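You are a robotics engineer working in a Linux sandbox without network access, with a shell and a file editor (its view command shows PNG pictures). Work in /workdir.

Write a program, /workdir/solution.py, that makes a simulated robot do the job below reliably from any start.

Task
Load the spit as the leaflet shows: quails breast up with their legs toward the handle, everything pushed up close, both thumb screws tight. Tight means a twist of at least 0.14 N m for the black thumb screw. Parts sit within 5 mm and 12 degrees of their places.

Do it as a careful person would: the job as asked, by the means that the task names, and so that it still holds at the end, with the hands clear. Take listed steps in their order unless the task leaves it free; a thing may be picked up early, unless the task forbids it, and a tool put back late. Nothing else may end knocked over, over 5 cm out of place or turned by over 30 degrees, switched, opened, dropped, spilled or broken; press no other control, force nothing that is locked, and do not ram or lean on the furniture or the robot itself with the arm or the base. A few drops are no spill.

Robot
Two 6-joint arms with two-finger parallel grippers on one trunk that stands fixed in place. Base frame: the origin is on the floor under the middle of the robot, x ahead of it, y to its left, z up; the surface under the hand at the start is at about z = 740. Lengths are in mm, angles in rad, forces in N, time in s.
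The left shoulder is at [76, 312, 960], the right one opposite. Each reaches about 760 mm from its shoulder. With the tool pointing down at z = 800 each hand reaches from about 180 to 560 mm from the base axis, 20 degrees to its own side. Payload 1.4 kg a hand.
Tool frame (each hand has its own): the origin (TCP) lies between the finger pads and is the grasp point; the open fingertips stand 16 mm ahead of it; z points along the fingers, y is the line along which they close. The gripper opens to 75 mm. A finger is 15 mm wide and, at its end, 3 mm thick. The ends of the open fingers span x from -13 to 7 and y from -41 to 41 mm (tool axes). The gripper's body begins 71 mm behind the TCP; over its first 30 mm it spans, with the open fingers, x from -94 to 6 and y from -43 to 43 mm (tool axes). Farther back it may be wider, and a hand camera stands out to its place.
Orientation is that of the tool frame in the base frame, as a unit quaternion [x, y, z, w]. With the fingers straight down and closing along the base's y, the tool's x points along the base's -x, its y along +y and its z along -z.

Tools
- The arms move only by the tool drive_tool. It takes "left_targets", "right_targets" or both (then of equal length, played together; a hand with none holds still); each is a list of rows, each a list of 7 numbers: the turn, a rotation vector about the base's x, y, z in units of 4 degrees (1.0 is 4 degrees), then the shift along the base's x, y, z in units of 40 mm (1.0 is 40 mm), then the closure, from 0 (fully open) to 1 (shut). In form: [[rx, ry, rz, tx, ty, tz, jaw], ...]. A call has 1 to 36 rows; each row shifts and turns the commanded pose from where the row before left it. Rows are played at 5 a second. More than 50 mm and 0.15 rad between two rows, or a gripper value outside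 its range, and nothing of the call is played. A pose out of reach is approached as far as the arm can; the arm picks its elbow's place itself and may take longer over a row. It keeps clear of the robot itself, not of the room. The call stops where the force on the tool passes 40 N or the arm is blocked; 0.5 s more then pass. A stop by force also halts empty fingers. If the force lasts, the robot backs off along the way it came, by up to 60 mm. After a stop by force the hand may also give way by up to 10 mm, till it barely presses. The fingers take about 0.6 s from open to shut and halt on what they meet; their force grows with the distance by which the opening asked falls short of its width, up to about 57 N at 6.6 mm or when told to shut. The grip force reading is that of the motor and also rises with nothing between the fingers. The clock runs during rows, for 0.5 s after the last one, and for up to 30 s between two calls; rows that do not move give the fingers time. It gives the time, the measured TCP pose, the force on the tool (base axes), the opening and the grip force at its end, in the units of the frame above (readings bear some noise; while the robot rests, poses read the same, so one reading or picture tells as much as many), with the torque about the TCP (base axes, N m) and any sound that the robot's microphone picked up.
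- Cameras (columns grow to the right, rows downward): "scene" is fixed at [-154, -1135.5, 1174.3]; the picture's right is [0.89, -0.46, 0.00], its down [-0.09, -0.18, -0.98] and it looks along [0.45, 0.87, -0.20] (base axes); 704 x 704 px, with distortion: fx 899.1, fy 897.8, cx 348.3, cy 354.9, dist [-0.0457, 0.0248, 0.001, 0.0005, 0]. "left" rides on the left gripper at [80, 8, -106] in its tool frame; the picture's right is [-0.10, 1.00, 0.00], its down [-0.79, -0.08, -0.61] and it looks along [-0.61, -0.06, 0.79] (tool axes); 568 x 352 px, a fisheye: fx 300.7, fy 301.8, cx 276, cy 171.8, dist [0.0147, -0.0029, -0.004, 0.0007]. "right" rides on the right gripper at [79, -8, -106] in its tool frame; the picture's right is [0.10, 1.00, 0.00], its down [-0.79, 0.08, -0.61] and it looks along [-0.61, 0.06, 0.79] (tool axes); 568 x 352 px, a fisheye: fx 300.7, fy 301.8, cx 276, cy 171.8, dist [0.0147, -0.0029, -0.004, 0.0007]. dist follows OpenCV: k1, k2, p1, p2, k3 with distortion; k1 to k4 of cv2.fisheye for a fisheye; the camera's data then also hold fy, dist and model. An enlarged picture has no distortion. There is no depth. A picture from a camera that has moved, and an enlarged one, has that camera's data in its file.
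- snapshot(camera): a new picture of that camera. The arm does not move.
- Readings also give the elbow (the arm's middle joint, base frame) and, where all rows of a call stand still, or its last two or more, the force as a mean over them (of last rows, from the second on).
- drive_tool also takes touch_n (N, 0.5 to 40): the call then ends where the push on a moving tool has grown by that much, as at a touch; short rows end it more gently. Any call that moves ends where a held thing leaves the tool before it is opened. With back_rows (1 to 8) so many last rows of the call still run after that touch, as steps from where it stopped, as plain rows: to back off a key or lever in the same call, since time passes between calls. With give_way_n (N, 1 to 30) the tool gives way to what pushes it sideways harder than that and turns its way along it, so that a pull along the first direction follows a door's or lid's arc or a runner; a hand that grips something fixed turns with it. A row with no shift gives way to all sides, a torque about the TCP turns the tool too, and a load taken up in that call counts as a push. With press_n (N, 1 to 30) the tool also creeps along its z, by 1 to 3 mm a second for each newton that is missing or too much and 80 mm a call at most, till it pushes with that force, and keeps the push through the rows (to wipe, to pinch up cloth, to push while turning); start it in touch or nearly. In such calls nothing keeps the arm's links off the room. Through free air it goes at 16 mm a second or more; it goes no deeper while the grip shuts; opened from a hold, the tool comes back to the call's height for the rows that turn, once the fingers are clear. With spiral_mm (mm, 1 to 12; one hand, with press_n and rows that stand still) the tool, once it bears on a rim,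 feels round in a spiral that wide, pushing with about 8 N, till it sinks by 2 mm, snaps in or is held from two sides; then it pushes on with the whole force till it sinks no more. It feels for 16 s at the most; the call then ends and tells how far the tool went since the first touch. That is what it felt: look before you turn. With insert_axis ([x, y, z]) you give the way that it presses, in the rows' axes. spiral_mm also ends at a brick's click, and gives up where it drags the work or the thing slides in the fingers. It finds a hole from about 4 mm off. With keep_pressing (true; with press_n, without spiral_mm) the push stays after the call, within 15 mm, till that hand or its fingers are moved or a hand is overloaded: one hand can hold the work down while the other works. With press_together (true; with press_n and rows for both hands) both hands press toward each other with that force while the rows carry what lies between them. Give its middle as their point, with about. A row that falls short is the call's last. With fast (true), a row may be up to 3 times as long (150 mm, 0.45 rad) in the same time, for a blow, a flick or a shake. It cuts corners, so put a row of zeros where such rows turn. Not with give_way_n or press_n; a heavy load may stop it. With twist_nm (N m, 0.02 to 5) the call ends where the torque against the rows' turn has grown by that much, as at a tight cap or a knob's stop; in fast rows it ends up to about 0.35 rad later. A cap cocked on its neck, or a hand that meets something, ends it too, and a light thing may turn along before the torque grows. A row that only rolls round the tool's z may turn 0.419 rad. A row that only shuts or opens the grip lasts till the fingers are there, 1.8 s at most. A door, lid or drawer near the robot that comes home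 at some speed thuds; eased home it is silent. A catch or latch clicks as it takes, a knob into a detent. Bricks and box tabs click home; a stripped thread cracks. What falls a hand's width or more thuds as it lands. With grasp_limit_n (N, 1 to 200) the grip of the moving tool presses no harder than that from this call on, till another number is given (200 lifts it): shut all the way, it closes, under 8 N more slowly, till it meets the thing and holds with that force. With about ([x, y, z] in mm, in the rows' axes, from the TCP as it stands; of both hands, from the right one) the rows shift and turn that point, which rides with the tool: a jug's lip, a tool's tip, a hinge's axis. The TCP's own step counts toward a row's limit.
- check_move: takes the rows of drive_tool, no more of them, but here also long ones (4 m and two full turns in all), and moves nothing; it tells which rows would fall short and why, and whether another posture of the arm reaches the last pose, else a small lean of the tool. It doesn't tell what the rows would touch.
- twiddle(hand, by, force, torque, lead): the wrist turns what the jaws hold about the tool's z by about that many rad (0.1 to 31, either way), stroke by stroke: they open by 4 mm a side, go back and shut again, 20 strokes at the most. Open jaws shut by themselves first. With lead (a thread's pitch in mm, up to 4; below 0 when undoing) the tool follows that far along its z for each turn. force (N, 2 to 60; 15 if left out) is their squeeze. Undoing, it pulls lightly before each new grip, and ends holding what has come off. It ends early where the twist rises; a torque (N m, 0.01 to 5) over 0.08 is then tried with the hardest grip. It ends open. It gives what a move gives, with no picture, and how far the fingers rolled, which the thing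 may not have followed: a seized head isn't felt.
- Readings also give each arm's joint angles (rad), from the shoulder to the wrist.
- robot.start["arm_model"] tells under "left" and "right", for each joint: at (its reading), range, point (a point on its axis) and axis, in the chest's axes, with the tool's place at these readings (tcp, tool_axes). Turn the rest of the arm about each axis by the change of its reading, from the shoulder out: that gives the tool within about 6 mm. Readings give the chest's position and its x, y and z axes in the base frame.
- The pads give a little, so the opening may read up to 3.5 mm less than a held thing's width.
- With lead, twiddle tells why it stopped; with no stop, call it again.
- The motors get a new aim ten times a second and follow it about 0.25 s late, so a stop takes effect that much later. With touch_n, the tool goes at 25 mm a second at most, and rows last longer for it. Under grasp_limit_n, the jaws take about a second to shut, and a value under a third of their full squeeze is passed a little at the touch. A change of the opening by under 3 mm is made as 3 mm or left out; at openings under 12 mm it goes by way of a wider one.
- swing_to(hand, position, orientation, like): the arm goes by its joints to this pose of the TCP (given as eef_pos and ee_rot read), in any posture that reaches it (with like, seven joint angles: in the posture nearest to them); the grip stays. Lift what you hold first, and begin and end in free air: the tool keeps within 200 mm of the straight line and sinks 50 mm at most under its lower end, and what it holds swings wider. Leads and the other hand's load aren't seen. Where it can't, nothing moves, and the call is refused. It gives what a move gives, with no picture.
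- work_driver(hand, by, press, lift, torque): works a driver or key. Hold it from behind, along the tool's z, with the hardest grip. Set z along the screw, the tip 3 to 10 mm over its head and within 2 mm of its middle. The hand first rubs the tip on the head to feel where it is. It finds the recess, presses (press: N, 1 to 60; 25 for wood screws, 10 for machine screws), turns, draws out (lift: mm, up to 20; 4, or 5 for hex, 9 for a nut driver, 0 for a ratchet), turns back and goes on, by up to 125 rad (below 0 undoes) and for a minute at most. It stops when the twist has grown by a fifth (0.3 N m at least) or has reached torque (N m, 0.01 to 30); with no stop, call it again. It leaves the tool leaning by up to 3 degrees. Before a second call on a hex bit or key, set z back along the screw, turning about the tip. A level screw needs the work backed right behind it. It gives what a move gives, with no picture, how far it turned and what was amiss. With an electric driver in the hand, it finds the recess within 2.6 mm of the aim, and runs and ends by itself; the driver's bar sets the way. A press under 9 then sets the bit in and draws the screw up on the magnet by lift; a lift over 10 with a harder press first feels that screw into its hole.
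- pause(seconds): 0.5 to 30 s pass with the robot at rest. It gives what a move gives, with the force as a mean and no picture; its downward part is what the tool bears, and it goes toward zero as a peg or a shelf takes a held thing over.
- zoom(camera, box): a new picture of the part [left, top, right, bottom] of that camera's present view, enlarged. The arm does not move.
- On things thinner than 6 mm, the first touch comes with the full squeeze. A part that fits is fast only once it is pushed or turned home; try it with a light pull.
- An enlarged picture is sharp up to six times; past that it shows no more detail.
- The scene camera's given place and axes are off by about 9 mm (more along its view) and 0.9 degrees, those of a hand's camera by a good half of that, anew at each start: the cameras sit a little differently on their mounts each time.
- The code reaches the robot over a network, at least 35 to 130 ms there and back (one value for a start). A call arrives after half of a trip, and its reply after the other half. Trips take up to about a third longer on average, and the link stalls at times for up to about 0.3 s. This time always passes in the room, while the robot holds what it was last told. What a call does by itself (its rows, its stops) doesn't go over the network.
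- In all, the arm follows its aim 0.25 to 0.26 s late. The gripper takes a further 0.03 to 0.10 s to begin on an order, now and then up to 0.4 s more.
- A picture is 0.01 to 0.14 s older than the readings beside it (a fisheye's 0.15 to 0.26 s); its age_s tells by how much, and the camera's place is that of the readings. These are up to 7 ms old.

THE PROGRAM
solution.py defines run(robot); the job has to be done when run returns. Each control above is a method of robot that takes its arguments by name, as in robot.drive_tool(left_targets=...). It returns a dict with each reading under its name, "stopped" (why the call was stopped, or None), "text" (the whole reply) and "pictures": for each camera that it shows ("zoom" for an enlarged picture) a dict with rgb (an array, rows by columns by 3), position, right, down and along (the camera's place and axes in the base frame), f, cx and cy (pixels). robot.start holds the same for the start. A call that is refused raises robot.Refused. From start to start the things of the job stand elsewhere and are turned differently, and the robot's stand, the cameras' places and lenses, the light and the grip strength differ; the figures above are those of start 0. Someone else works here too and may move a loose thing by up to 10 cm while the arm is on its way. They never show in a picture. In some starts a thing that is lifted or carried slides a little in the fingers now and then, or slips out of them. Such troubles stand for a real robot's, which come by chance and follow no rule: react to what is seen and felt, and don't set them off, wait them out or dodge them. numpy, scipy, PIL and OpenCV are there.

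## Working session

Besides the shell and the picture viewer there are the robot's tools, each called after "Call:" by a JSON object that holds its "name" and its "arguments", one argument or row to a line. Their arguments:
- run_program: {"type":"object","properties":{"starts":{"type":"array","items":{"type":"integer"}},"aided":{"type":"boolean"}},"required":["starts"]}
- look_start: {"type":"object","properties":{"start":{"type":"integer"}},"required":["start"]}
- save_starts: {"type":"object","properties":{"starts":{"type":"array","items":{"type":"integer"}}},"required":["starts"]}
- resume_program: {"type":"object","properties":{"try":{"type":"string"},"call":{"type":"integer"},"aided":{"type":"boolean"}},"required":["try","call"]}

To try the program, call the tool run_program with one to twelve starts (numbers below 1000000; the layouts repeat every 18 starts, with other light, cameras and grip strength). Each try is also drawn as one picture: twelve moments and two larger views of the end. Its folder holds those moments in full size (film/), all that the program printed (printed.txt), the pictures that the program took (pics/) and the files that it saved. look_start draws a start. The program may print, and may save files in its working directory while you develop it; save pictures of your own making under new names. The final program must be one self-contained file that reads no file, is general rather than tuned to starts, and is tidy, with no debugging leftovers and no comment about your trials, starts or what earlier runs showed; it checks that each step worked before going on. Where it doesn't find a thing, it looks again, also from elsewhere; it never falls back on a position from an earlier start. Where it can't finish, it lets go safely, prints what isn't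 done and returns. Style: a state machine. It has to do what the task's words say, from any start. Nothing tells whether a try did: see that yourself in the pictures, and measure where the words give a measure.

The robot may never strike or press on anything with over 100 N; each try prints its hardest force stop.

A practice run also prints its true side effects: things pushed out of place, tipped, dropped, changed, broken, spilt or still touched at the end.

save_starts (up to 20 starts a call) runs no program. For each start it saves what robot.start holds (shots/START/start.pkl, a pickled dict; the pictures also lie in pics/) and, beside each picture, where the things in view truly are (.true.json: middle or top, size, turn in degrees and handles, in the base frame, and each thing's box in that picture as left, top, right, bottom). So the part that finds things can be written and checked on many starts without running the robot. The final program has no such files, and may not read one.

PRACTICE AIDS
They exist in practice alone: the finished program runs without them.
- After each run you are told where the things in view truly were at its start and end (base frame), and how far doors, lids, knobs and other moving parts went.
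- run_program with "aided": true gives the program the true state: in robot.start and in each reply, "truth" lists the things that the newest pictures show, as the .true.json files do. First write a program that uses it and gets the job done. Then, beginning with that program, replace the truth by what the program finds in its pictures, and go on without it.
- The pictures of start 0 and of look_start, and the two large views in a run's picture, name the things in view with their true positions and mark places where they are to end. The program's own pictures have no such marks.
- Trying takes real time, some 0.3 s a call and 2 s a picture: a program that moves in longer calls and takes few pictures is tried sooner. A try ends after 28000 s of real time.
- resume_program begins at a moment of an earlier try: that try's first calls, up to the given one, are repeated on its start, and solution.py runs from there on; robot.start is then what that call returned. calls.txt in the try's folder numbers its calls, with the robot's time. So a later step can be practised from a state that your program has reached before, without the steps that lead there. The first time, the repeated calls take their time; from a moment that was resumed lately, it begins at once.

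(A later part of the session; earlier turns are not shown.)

Call:
{"name": "look_start", "arguments": {
  "start": 1
}}

```text
time: 0.0
left_eef_pos: [290.1, 418.7, 1009.4]
left_ee_rot: [-0.006, 1.0, 0.004, -0.012]
left_ft_force: [0.1, 1.0, -0.1]
left_torque: [0.02, -0.03, 0.0]
left_width: 74.9
left_grip_force: 0.1
left_joint angles: [-0.401, 0.124, 0.0, 1.581, 1.456, 1.588, -0.387]
left_elbow: [108.9, 321.1, 1222.0]
right_eef_pos: [288.9, -169.4, 1012.4]
right_ee_rot: [-0.005, 1.0, 0.006, 0.004]
right_ft_force: [-0.3, -0.6, -0.1]
right_torque: [0.0, -0.03, 0.01]
right_width: 74.9
right_grip_force: 0.0
right_joint angles: [0.443, 0.11, 0.0, 1.578, 1.44, 1.564, 0.435]
right_elbow: [104.1, -279.0, 1221.9]
chest position: [0.2, -0.0, 960.0]
chest axes: [[1.0, -0.0002, 0.0], [0.0002, 1.0, 0.0], [0.0, 0.0, 1.0]]
pictures: runs/002_start1/pics/000_scene.png, runs/002_start1/pics/000_right.png, runs/002_start1/pics/000_left.png
```

View /workdir/runs/002_start1/pics/000_scene.png

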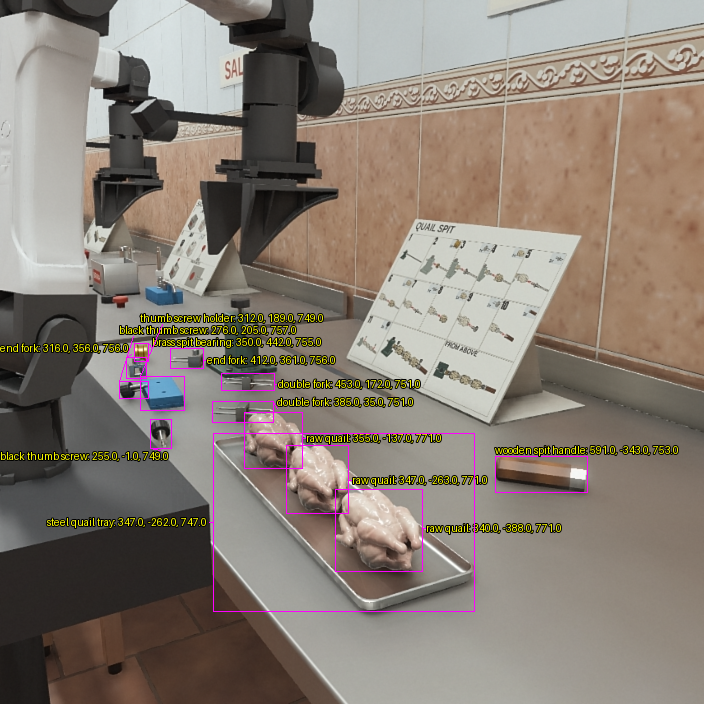

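```bash
cd /workdir; cat > mont.py <<'E'
import sys,cv2,numpy as np
def mont(files,cols,out,scale=1.0,label=True):
    ims=[cv2.imread(f) if isinstance(f,str) else f for f in files]
    ims=[cv2.resize(i,None,fx=scale,fy=scale,interpolation=cv2.INTER_AREA if scale<1 else cv2.INTER_CUBIC) for i in ims]
    h=max(i.shape[0] for i in ims);w=max(i.shape[1] for i in ims)
    rows=(len(ims)+cols-1)//cols
    M=np.zeros((rows*h,cols*w,3),np.uint8)
    for k,i in enumerate(ims):
        r,c=divmod(k,cols)
        M[r*h:r*h+i.shape[0],c*w:c*w+i.shape[1]]=i
        if label and isinstance(files[k],str):
            t='/'.join(files[k].split('/')[-3::2])
            cv2.putText(M,t,(c*w+4,r*h+14),0,0.45,(0,0,0),3);cv2.putText(M,t,(c*w+4,r*h+14),0,0.45,(0,255,255),1)
    cv2.imwrite(out,M)
if __name__=='__main__':
    mont(sys.argv[4:],int(sys.argv[2]),sys.argv[1],float(sys.argv[3]))
E
mkdir -p v; python3 mont.py v/m1.png 3 0.8 shots/{0,1,2,3,4,5,6,7,8}/pics/000_scene.png;python3 mont.py v/m2.png 3 0.8 shots/{9,10,11,12,13,14,15,16,17}/pics/000_scene.png
```

```text
(no output)
```

View /workdir/v/m1.png

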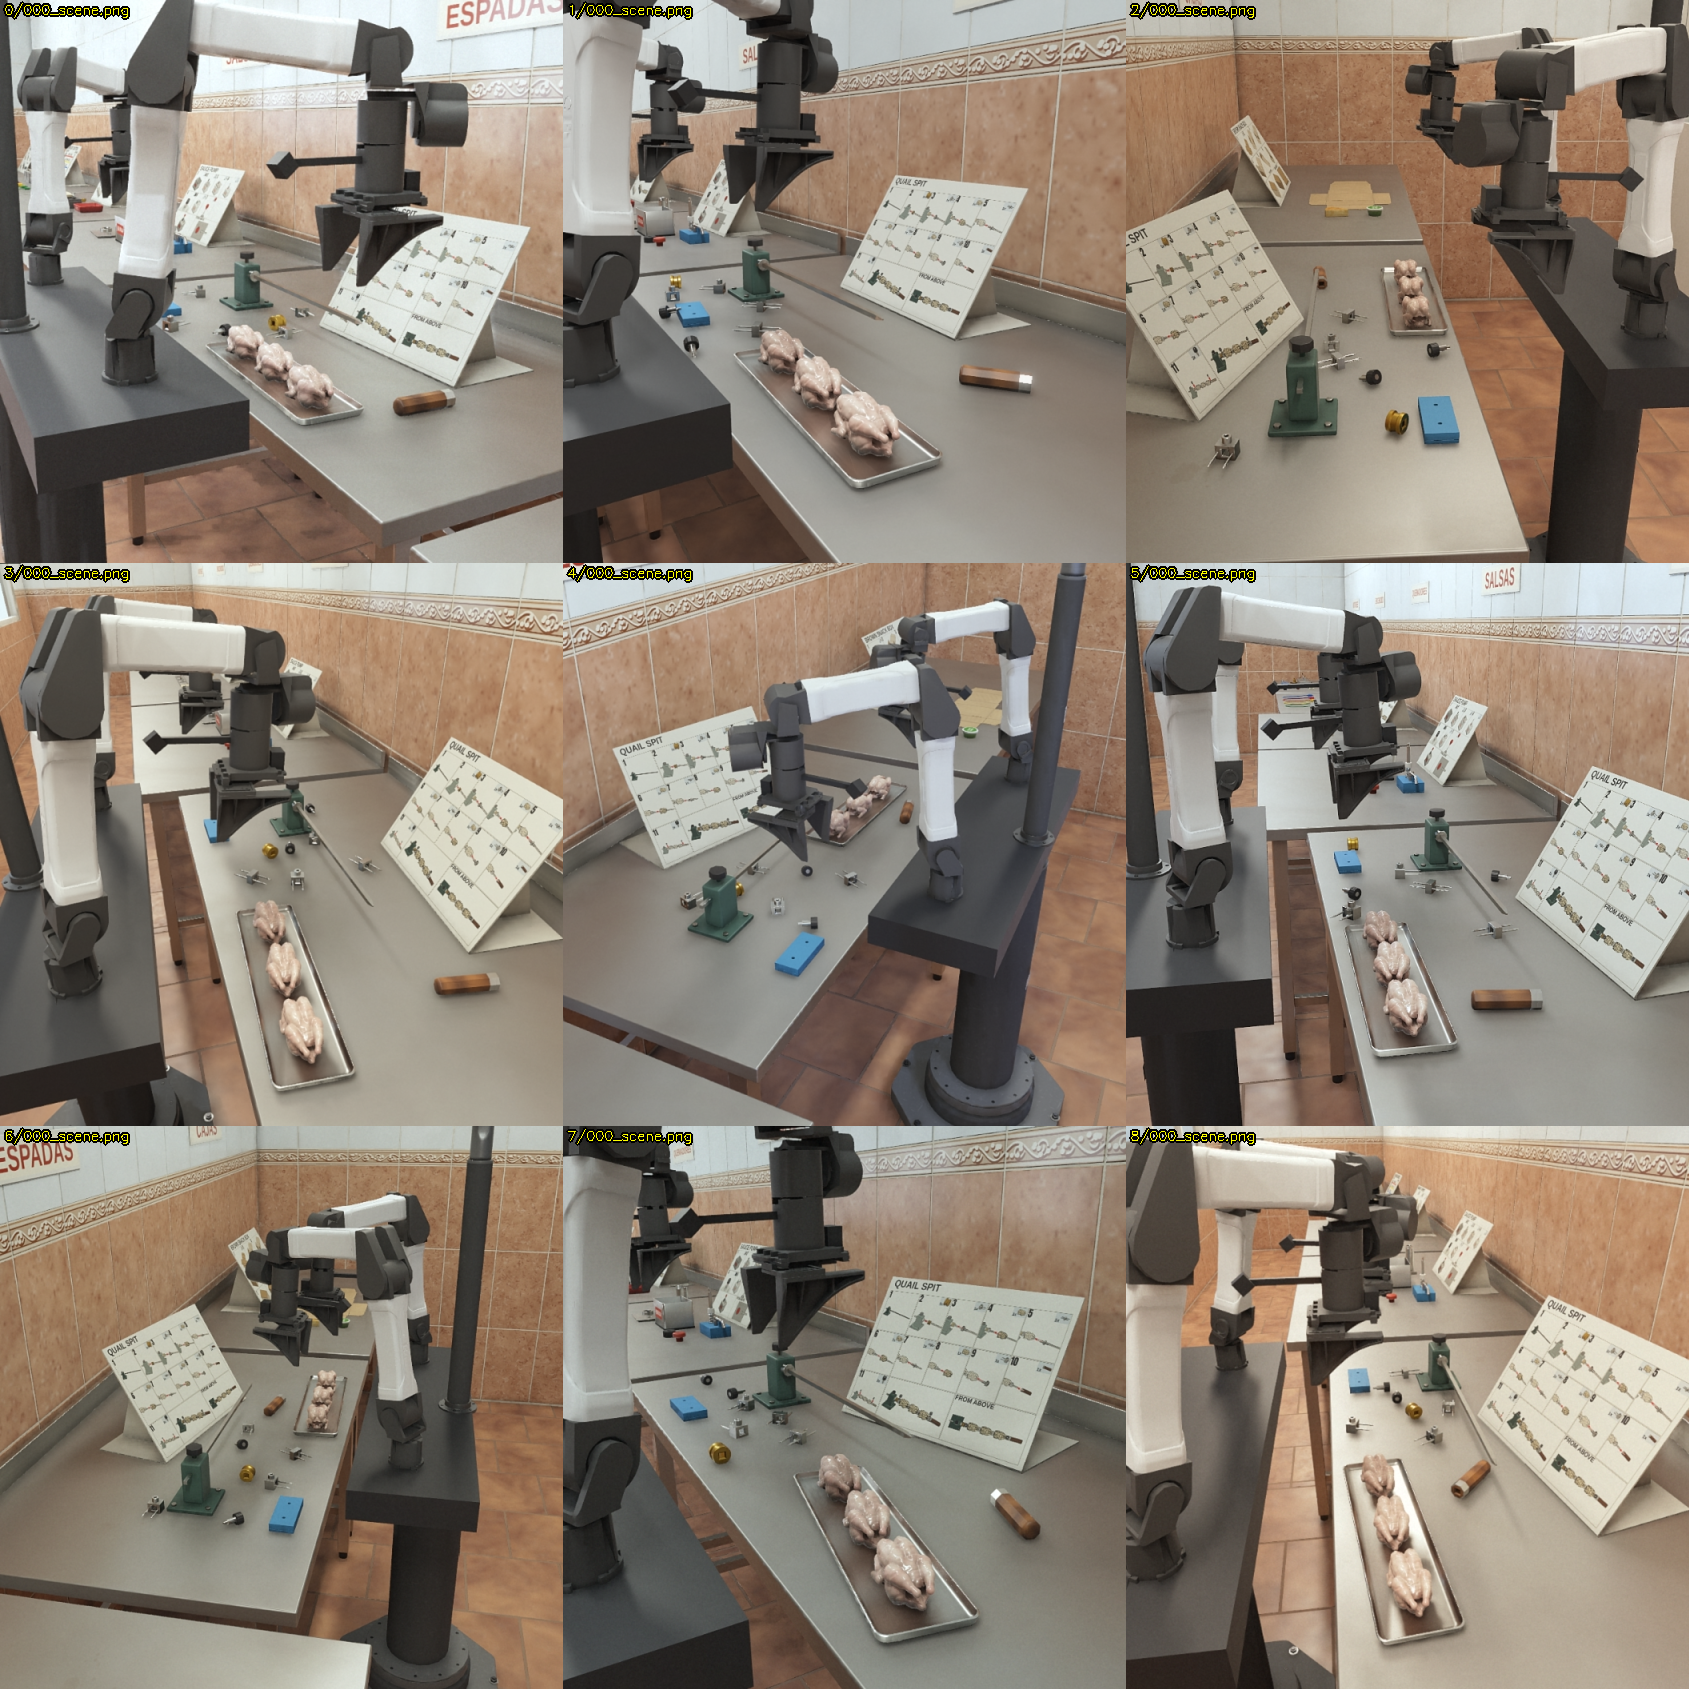

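View /workdir/v/m2.png

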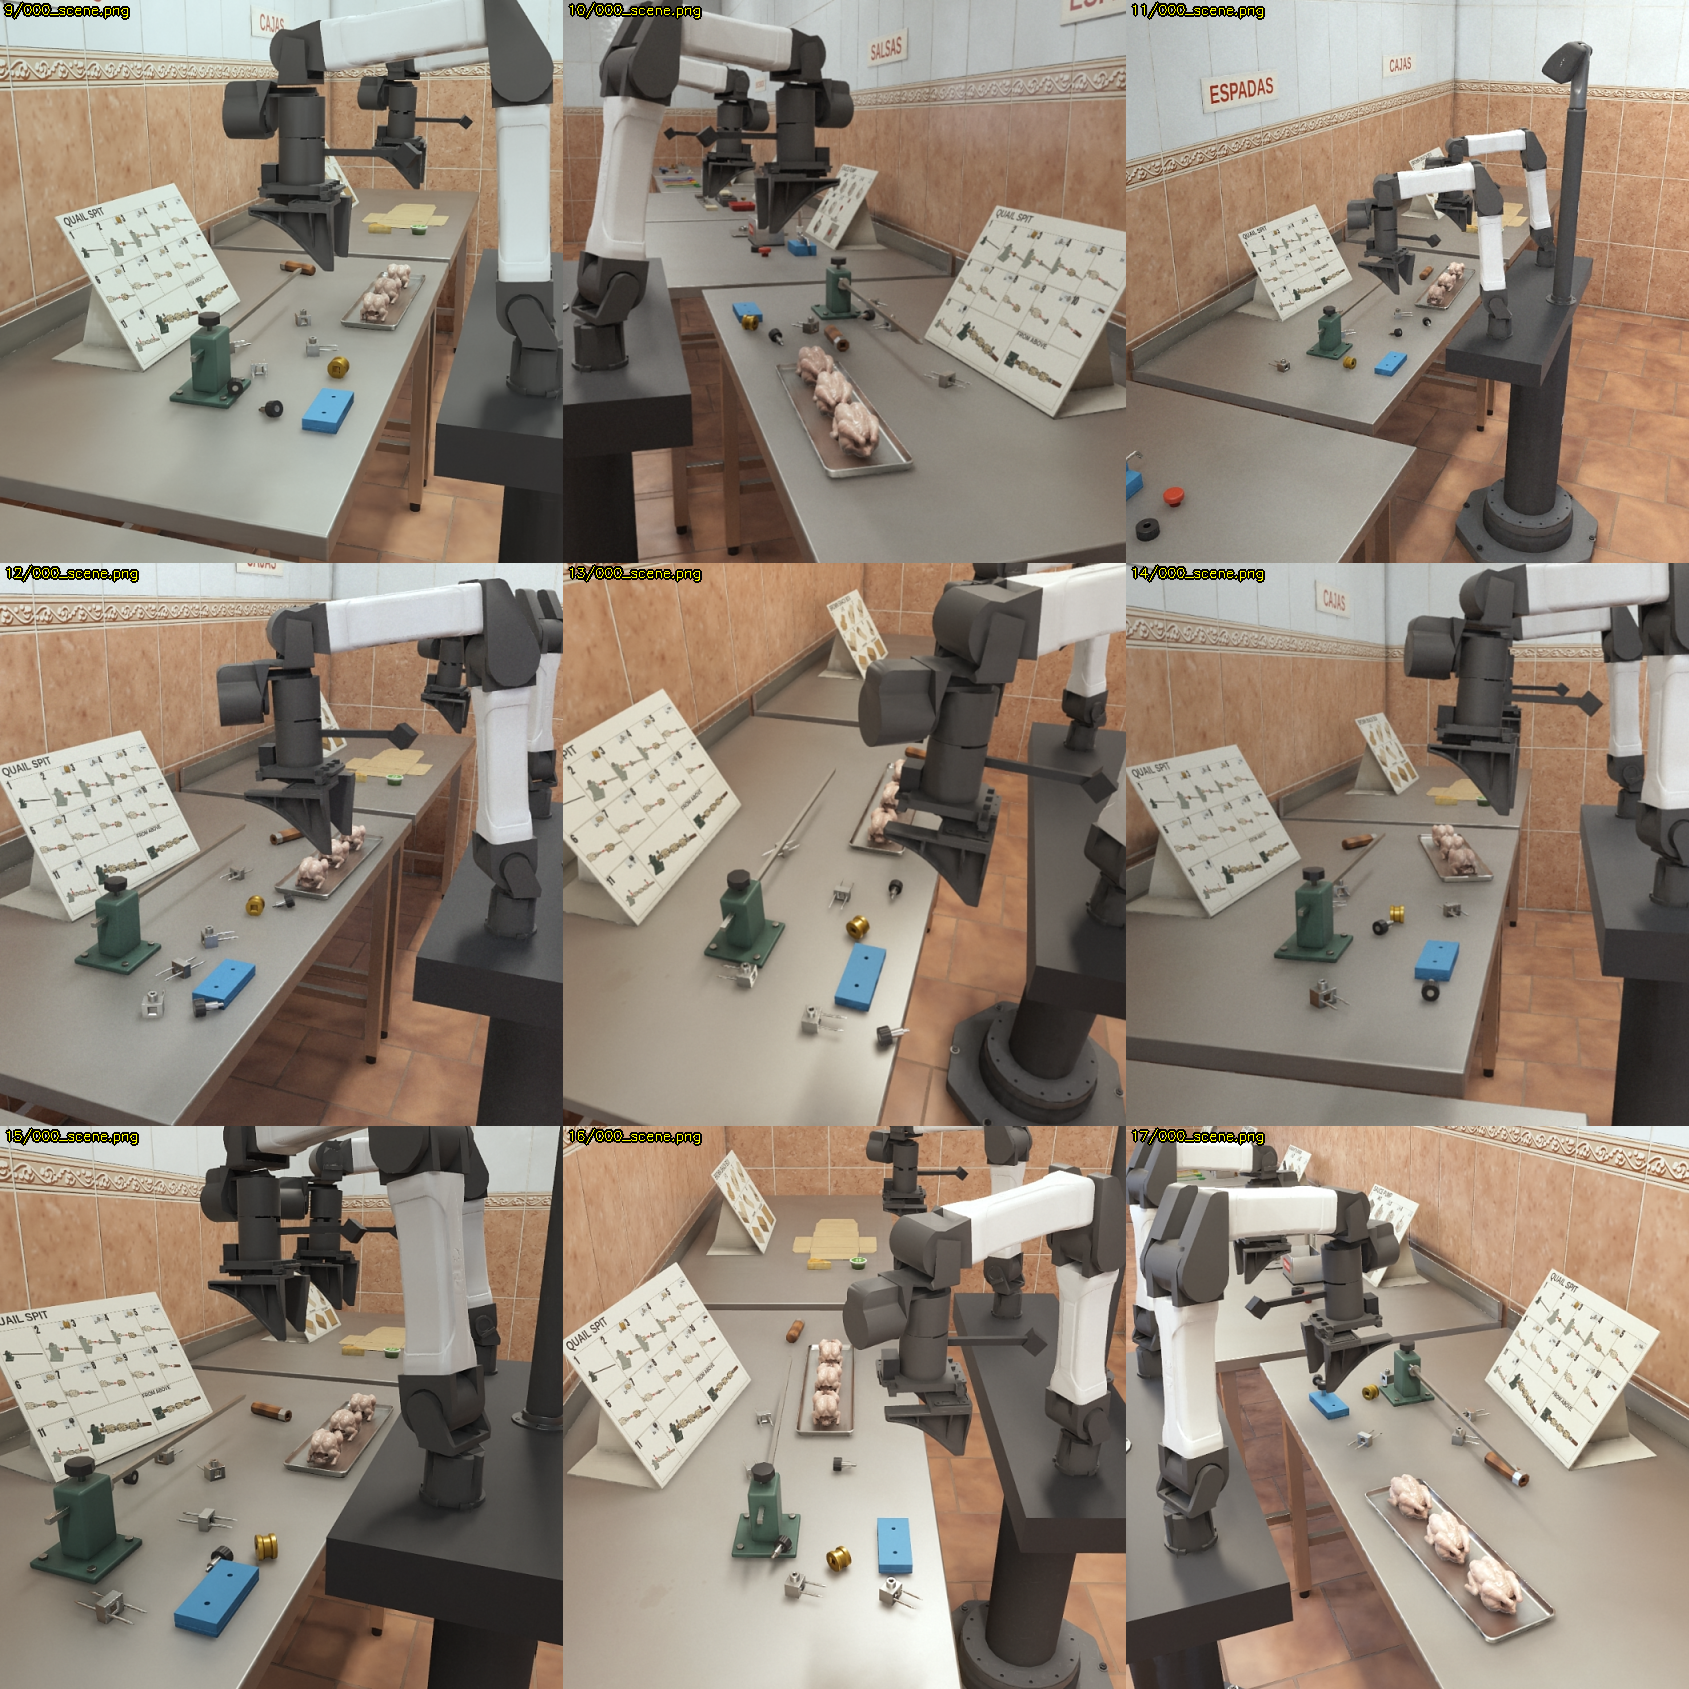

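```bash
cd /workdir; cat > solution.py <<'E'
def run(robot):
    print([a for a in dir(robot) if not a.startswith('_')])
    for box in ([350,180,660,440],[380,180,520,320],[500,190,660,350],[350,270,500,420],[470,290,630,440],[220,250,340,370],[90,300,240,450],[220,330,340,450],[270,400,470,600],[500,430,620,550],[390,330,500,440]):
        r=robot.zoom(camera='scene',box=box)
        print(r['text'])
        print({k:(v if k!='rgb' else v.shape) for k,v in r['pictures']['zoom'].items()})
E
```

```text
(no output)
```

Call:
{"name": "run_program", "arguments": {
  "starts": [7],
  "aided": true
}}

```text
start 7: the program ran to its end; ended at 1 s after 11 calls; force stops 0; side effects: none; picture: runs/003_start7/film.png
truly, at the start (base frame, mm): brass spit bearing middle [317.0, 133.0, 755.0], turned 93.0 degrees; end fork middle [437.0, 362.0, 756.0], turned -148.0 degrees; raw quail middle [431.0, -86.0, 771.0], turned -98.0 degrees; double fork middle [468.0, 145.0, 751.0], turned 27.0 degrees; raw quail middle [403.0, -209.0, 771.0], turned -107.0 degrees; double fork middle [480.0, 255.0, 751.0], turned 45.0 degrees; raw quail middle [377.0, -332.0, 771.0], turned -99.0 degrees; end fork middle [381.0, 249.0, 756.0], turned 104.0 degrees; wooden spit handle middle [598.0, -269.0, 753.0], turned -108.0 degrees; black thumb screw middle [432.0, 607.0, 753.0], turned -170.0 degrees; black thumb screw middle [464.0, 458.0, 753.0], turned 104.0 degrees; thumb screw holder middle [340.0, 415.0, 749.0], turned -90.0 degrees; steel quail tray middle [404.0, -208.0, 747.0], turned -102.0 degrees
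truly, at the end (base frame, mm): brass spit bearing middle [317.0, 133.0, 755.0], turned 93.0 degrees; end fork middle [437.0, 362.0, 756.0], turned -148.0 degrees; raw quail middle [431.0, -86.0, 771.0], turned -98.0 degrees; double fork middle [468.0, 145.0, 751.0], turned 27.0 degrees; raw quail middle [403.0, -209.0, 771.0], turned -107.0 degrees; double fork middle [480.0, 255.0, 751.0], turned 45.0 degrees; raw quail middle [377.0, -332.0, 771.0], turned -99.0 degrees; end fork middle [381.0, 249.0, 756.0], turned 104.0 degrees; wooden spit handle middle [598.0, -269.0, 753.0], turned -108.0 degrees; black thumb screw middle [432.0, 607.0, 753.0], turned -170.0 degrees; black thumb screw middle [464.0, 458.0, 753.0], turned 104.0 degrees; thumb screw holder middle [340.0, 415.0, 749.0], turned -90.0 degrees; steel quail tray middle [404.0, -208.0, 747.0], turned -102.0 degrees
33.8, 'cx': -658.3, 'cy': 723.9, 'age_s': 0.048, 'rgb': (704, 704, 3)}
4.68 times; it has an f, cx and cy of its own
{'position': array([  42.6, -804. , 1153.9]), 'right': array([ 0.8728, -0.488 ,  0.    ]), 'down': array([-0.1604, -0.2868, -0.9445]), 'along': array([ 0.4609,  0.8244, -0.3286]), 'f': 3597.0, 'cx': -7.6, 'cy': 398.6, 'age_s': 0.037, 'rgb': (704, 704, 3)}
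4.36 times; it has an f, cx and cy of its own
{'position': array([  42.6, -804. , 1153.9]), 'right': array([ 0.8728, -0.488 ,  0.    ]), 'down': array([-0.1604, -0.2868, -0.9445]), 'along': array([ 0.4609,  0.8244, -0.3286]), 'f': 3354.2, 'cx': -531.3, 'cy': 308.0, 'age_s': 0.027, 'rgb': (704, 704, 3)}
5.85 times; it has an f, cx and cy of its own
{'position': array([  42.6, -804. , 1153.9]), 'right': array([ 0.8728, -0.488 ,  0.    ]), 'down': array([-0.1604, -0.2868, -0.9445]), 'along': array([ 0.4609,  0.8244, -0.3286]), 'f': 4496.8, 'cx': 752.1, 'cy': 615.6, 'age_s': 0.031, 'rgb': (704, 704, 3)}
4.65 times; it has an f, cx and cy of its own
{'position': array([  42.6, -804. , 1153.9]), 'right': array([ 0.8728, -0.488 ,  0.    ]), 'down': array([-0.1604, -0.2868, -0.9445]), 'along': array([ 0.4609,  0.8244, -0.3286]), 'f': 3577.4, 'cx': 1207.9, 'cy': 258.2, 'age_s': 0.021, 'rgb': (704, 704, 3)}
5.85 times; it has an f, cx and cy of its own
{'position': array([  42.6, -804. , 1153.9]), 'right': array([ 0.8728, -0.488 ,  0.    ]), 'down': array([-0.1604, -0.2868, -0.9445]), 'along': array([ 0.4609,  0.8244, -0.3286]), 'f': 4499.9, 'cx': 752.2, 'cy': 146.2, 'age_s': 0.034, 'rgb': (704, 704, 3)}
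3.50 times; it has an f, cx and cy of its own
{'position': array([  42.6, -804. , 1153.9]), 'right': array([ 0.8728, -0.488 ,  0.    ]), 'down': array([-0.1604, -0.2868, -0.9445]), 'along': array([ 0.4609,  0.8244, -0.3286]), 'f': 2690.0, 'cx': 275.8, 'cy': -158.0, 'age_s': 0.024, 'rgb': (704, 704, 3)}
5.79 times; it has an f, cx and cy of its own
{'position': array([  42.6, -804. , 1153.9]), 'right': array([ 0.8728, -0.488 ,  0.    ]), 'down': array([-0.1604, -0.2868, -0.9445]), 'along': array([ 0.4609,  0.8244, -0.3286]), 'f': 4454.1, 'cx': -880.0, 'cy': -435.1, 'age_s': 0.047, 'rgb': (704, 704, 3)}
6.38 times; it has an f, cx and cy of its own
{'position': array([  42.6, -804. , 1153.9]), 'right': array([ 0.8728, -0.488 ,  0.    ]), 'down': array([-0.1604, -0.2868, -0.9445]), 'along': array([ 0.4609,  0.8244, -0.3286]), 'f': 4907.2, 'cx': -265.8, 'cy': 159.4, 'age_s': 0.037, 'rgb': (704, 704, 3)}
```

```bash
cd /workdir; ls -R runs/003_start7; head -c 600 runs/003_start7/printed.txt; cat runs/003_start7/calls.txt | head
```

```text
runs/003_start7:
calls.txt
film
film.png
pics
printed.txt
solution.py

runs/003_start7/film:
00_0s.png
01_0s.png
02_0s.png
03_0s.png
04_0s.png
05_0s.png
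06_1s.png
07_1s.png
08_1s.png
09_1s.png
10_1s.png
11_1s.png

runs/003_start7/pics:
000_left.json
000_left.png
000_right.json
000_right.png
000_scene.json
000_scene.png
001_zoom.json
001_zoom.png
002_zoom.json
002_zoom.png
003_zoom.json
003_zoom.png
004_zoom.json
004_zoom.png
005_zoom.json
005_zoom.png
006_zoom.json
006_zoom.png
007_zoom.json
007_zoom.png
008_zoom.json
008_zoom.png
009_zoom.json
009_zoom.png
010_zoom.json
010_zoom.png
011_zoom.json
011_zoom.png
['Refused', 'start']
2.25 times; it has an f, cx and cy of its own
{'position': array([  42.6, -804. , 1153.9]), 'right': array([ 0.8728, -0.488 ,  0.    ]), 'down': array([-0.1604, -0.2868, -0.9445]), 'along': array([ 0.4609,  0.8244, -0.3286]), 'f': 1731.6, 'cx': -3.8, 'cy': 454.5, 'age_s': 0.021, 'rgb': (704, 704, 3)}
4.99 times; it has an f, cx and cy of its own
{'position': array([  42.6, -804. , 1153.9]), 'right': array([ 0.8728, -0.488 ,  0.    ]), 'down': array([-0.1604, -0.2868, -0.9445]), 'along': array([ 0.4609,  0.8244, -0.3286]), 'f': 3839.0, 'cx': -157.5, 'cy': 878.1, 'age_s': 0.1 0.1 s zoom
2 0.2 s zoom
3 0.2 s zoom
4 0.3 s zoom
5 0.4 s zoom
6 0.5 s zoom
7 0.6 s zoom
8 0.7 s zoom
9 0.8 s zoom
10 0.8 s zoom
```

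View /workdir/runs/003_start7/film.png

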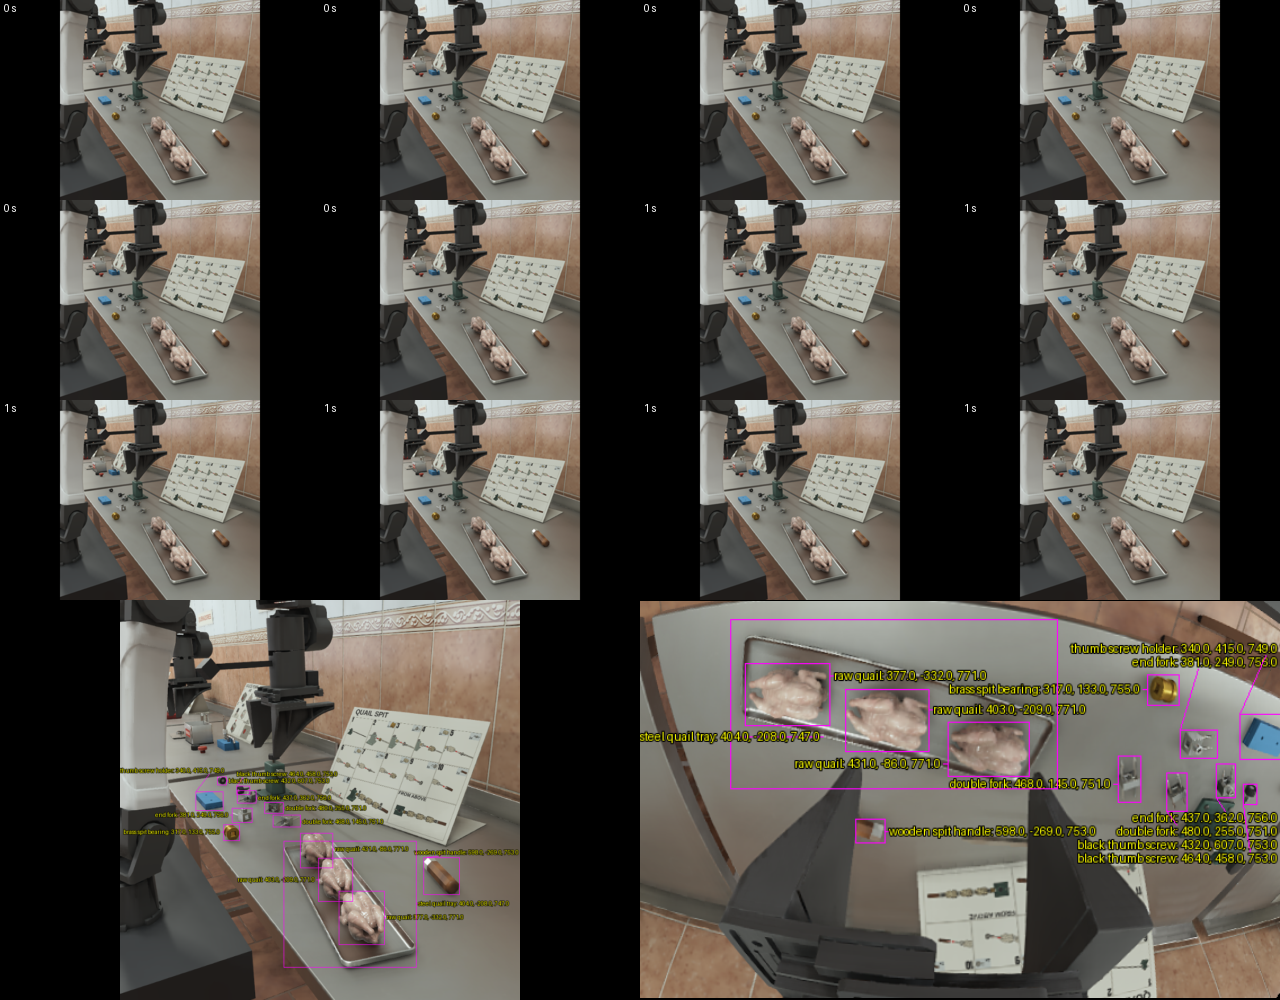

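```bash
cd /workdir; python3 mont.py v/m1.png 2 1 runs/003_start7/pics/00{2,3,4,5}_zoom.png; python3 mont.py v/m2.png 3 0.8 runs/003_start7/pics/0{06,07,08,09,10,11}_zoom.png
```

```text
(no output)
```

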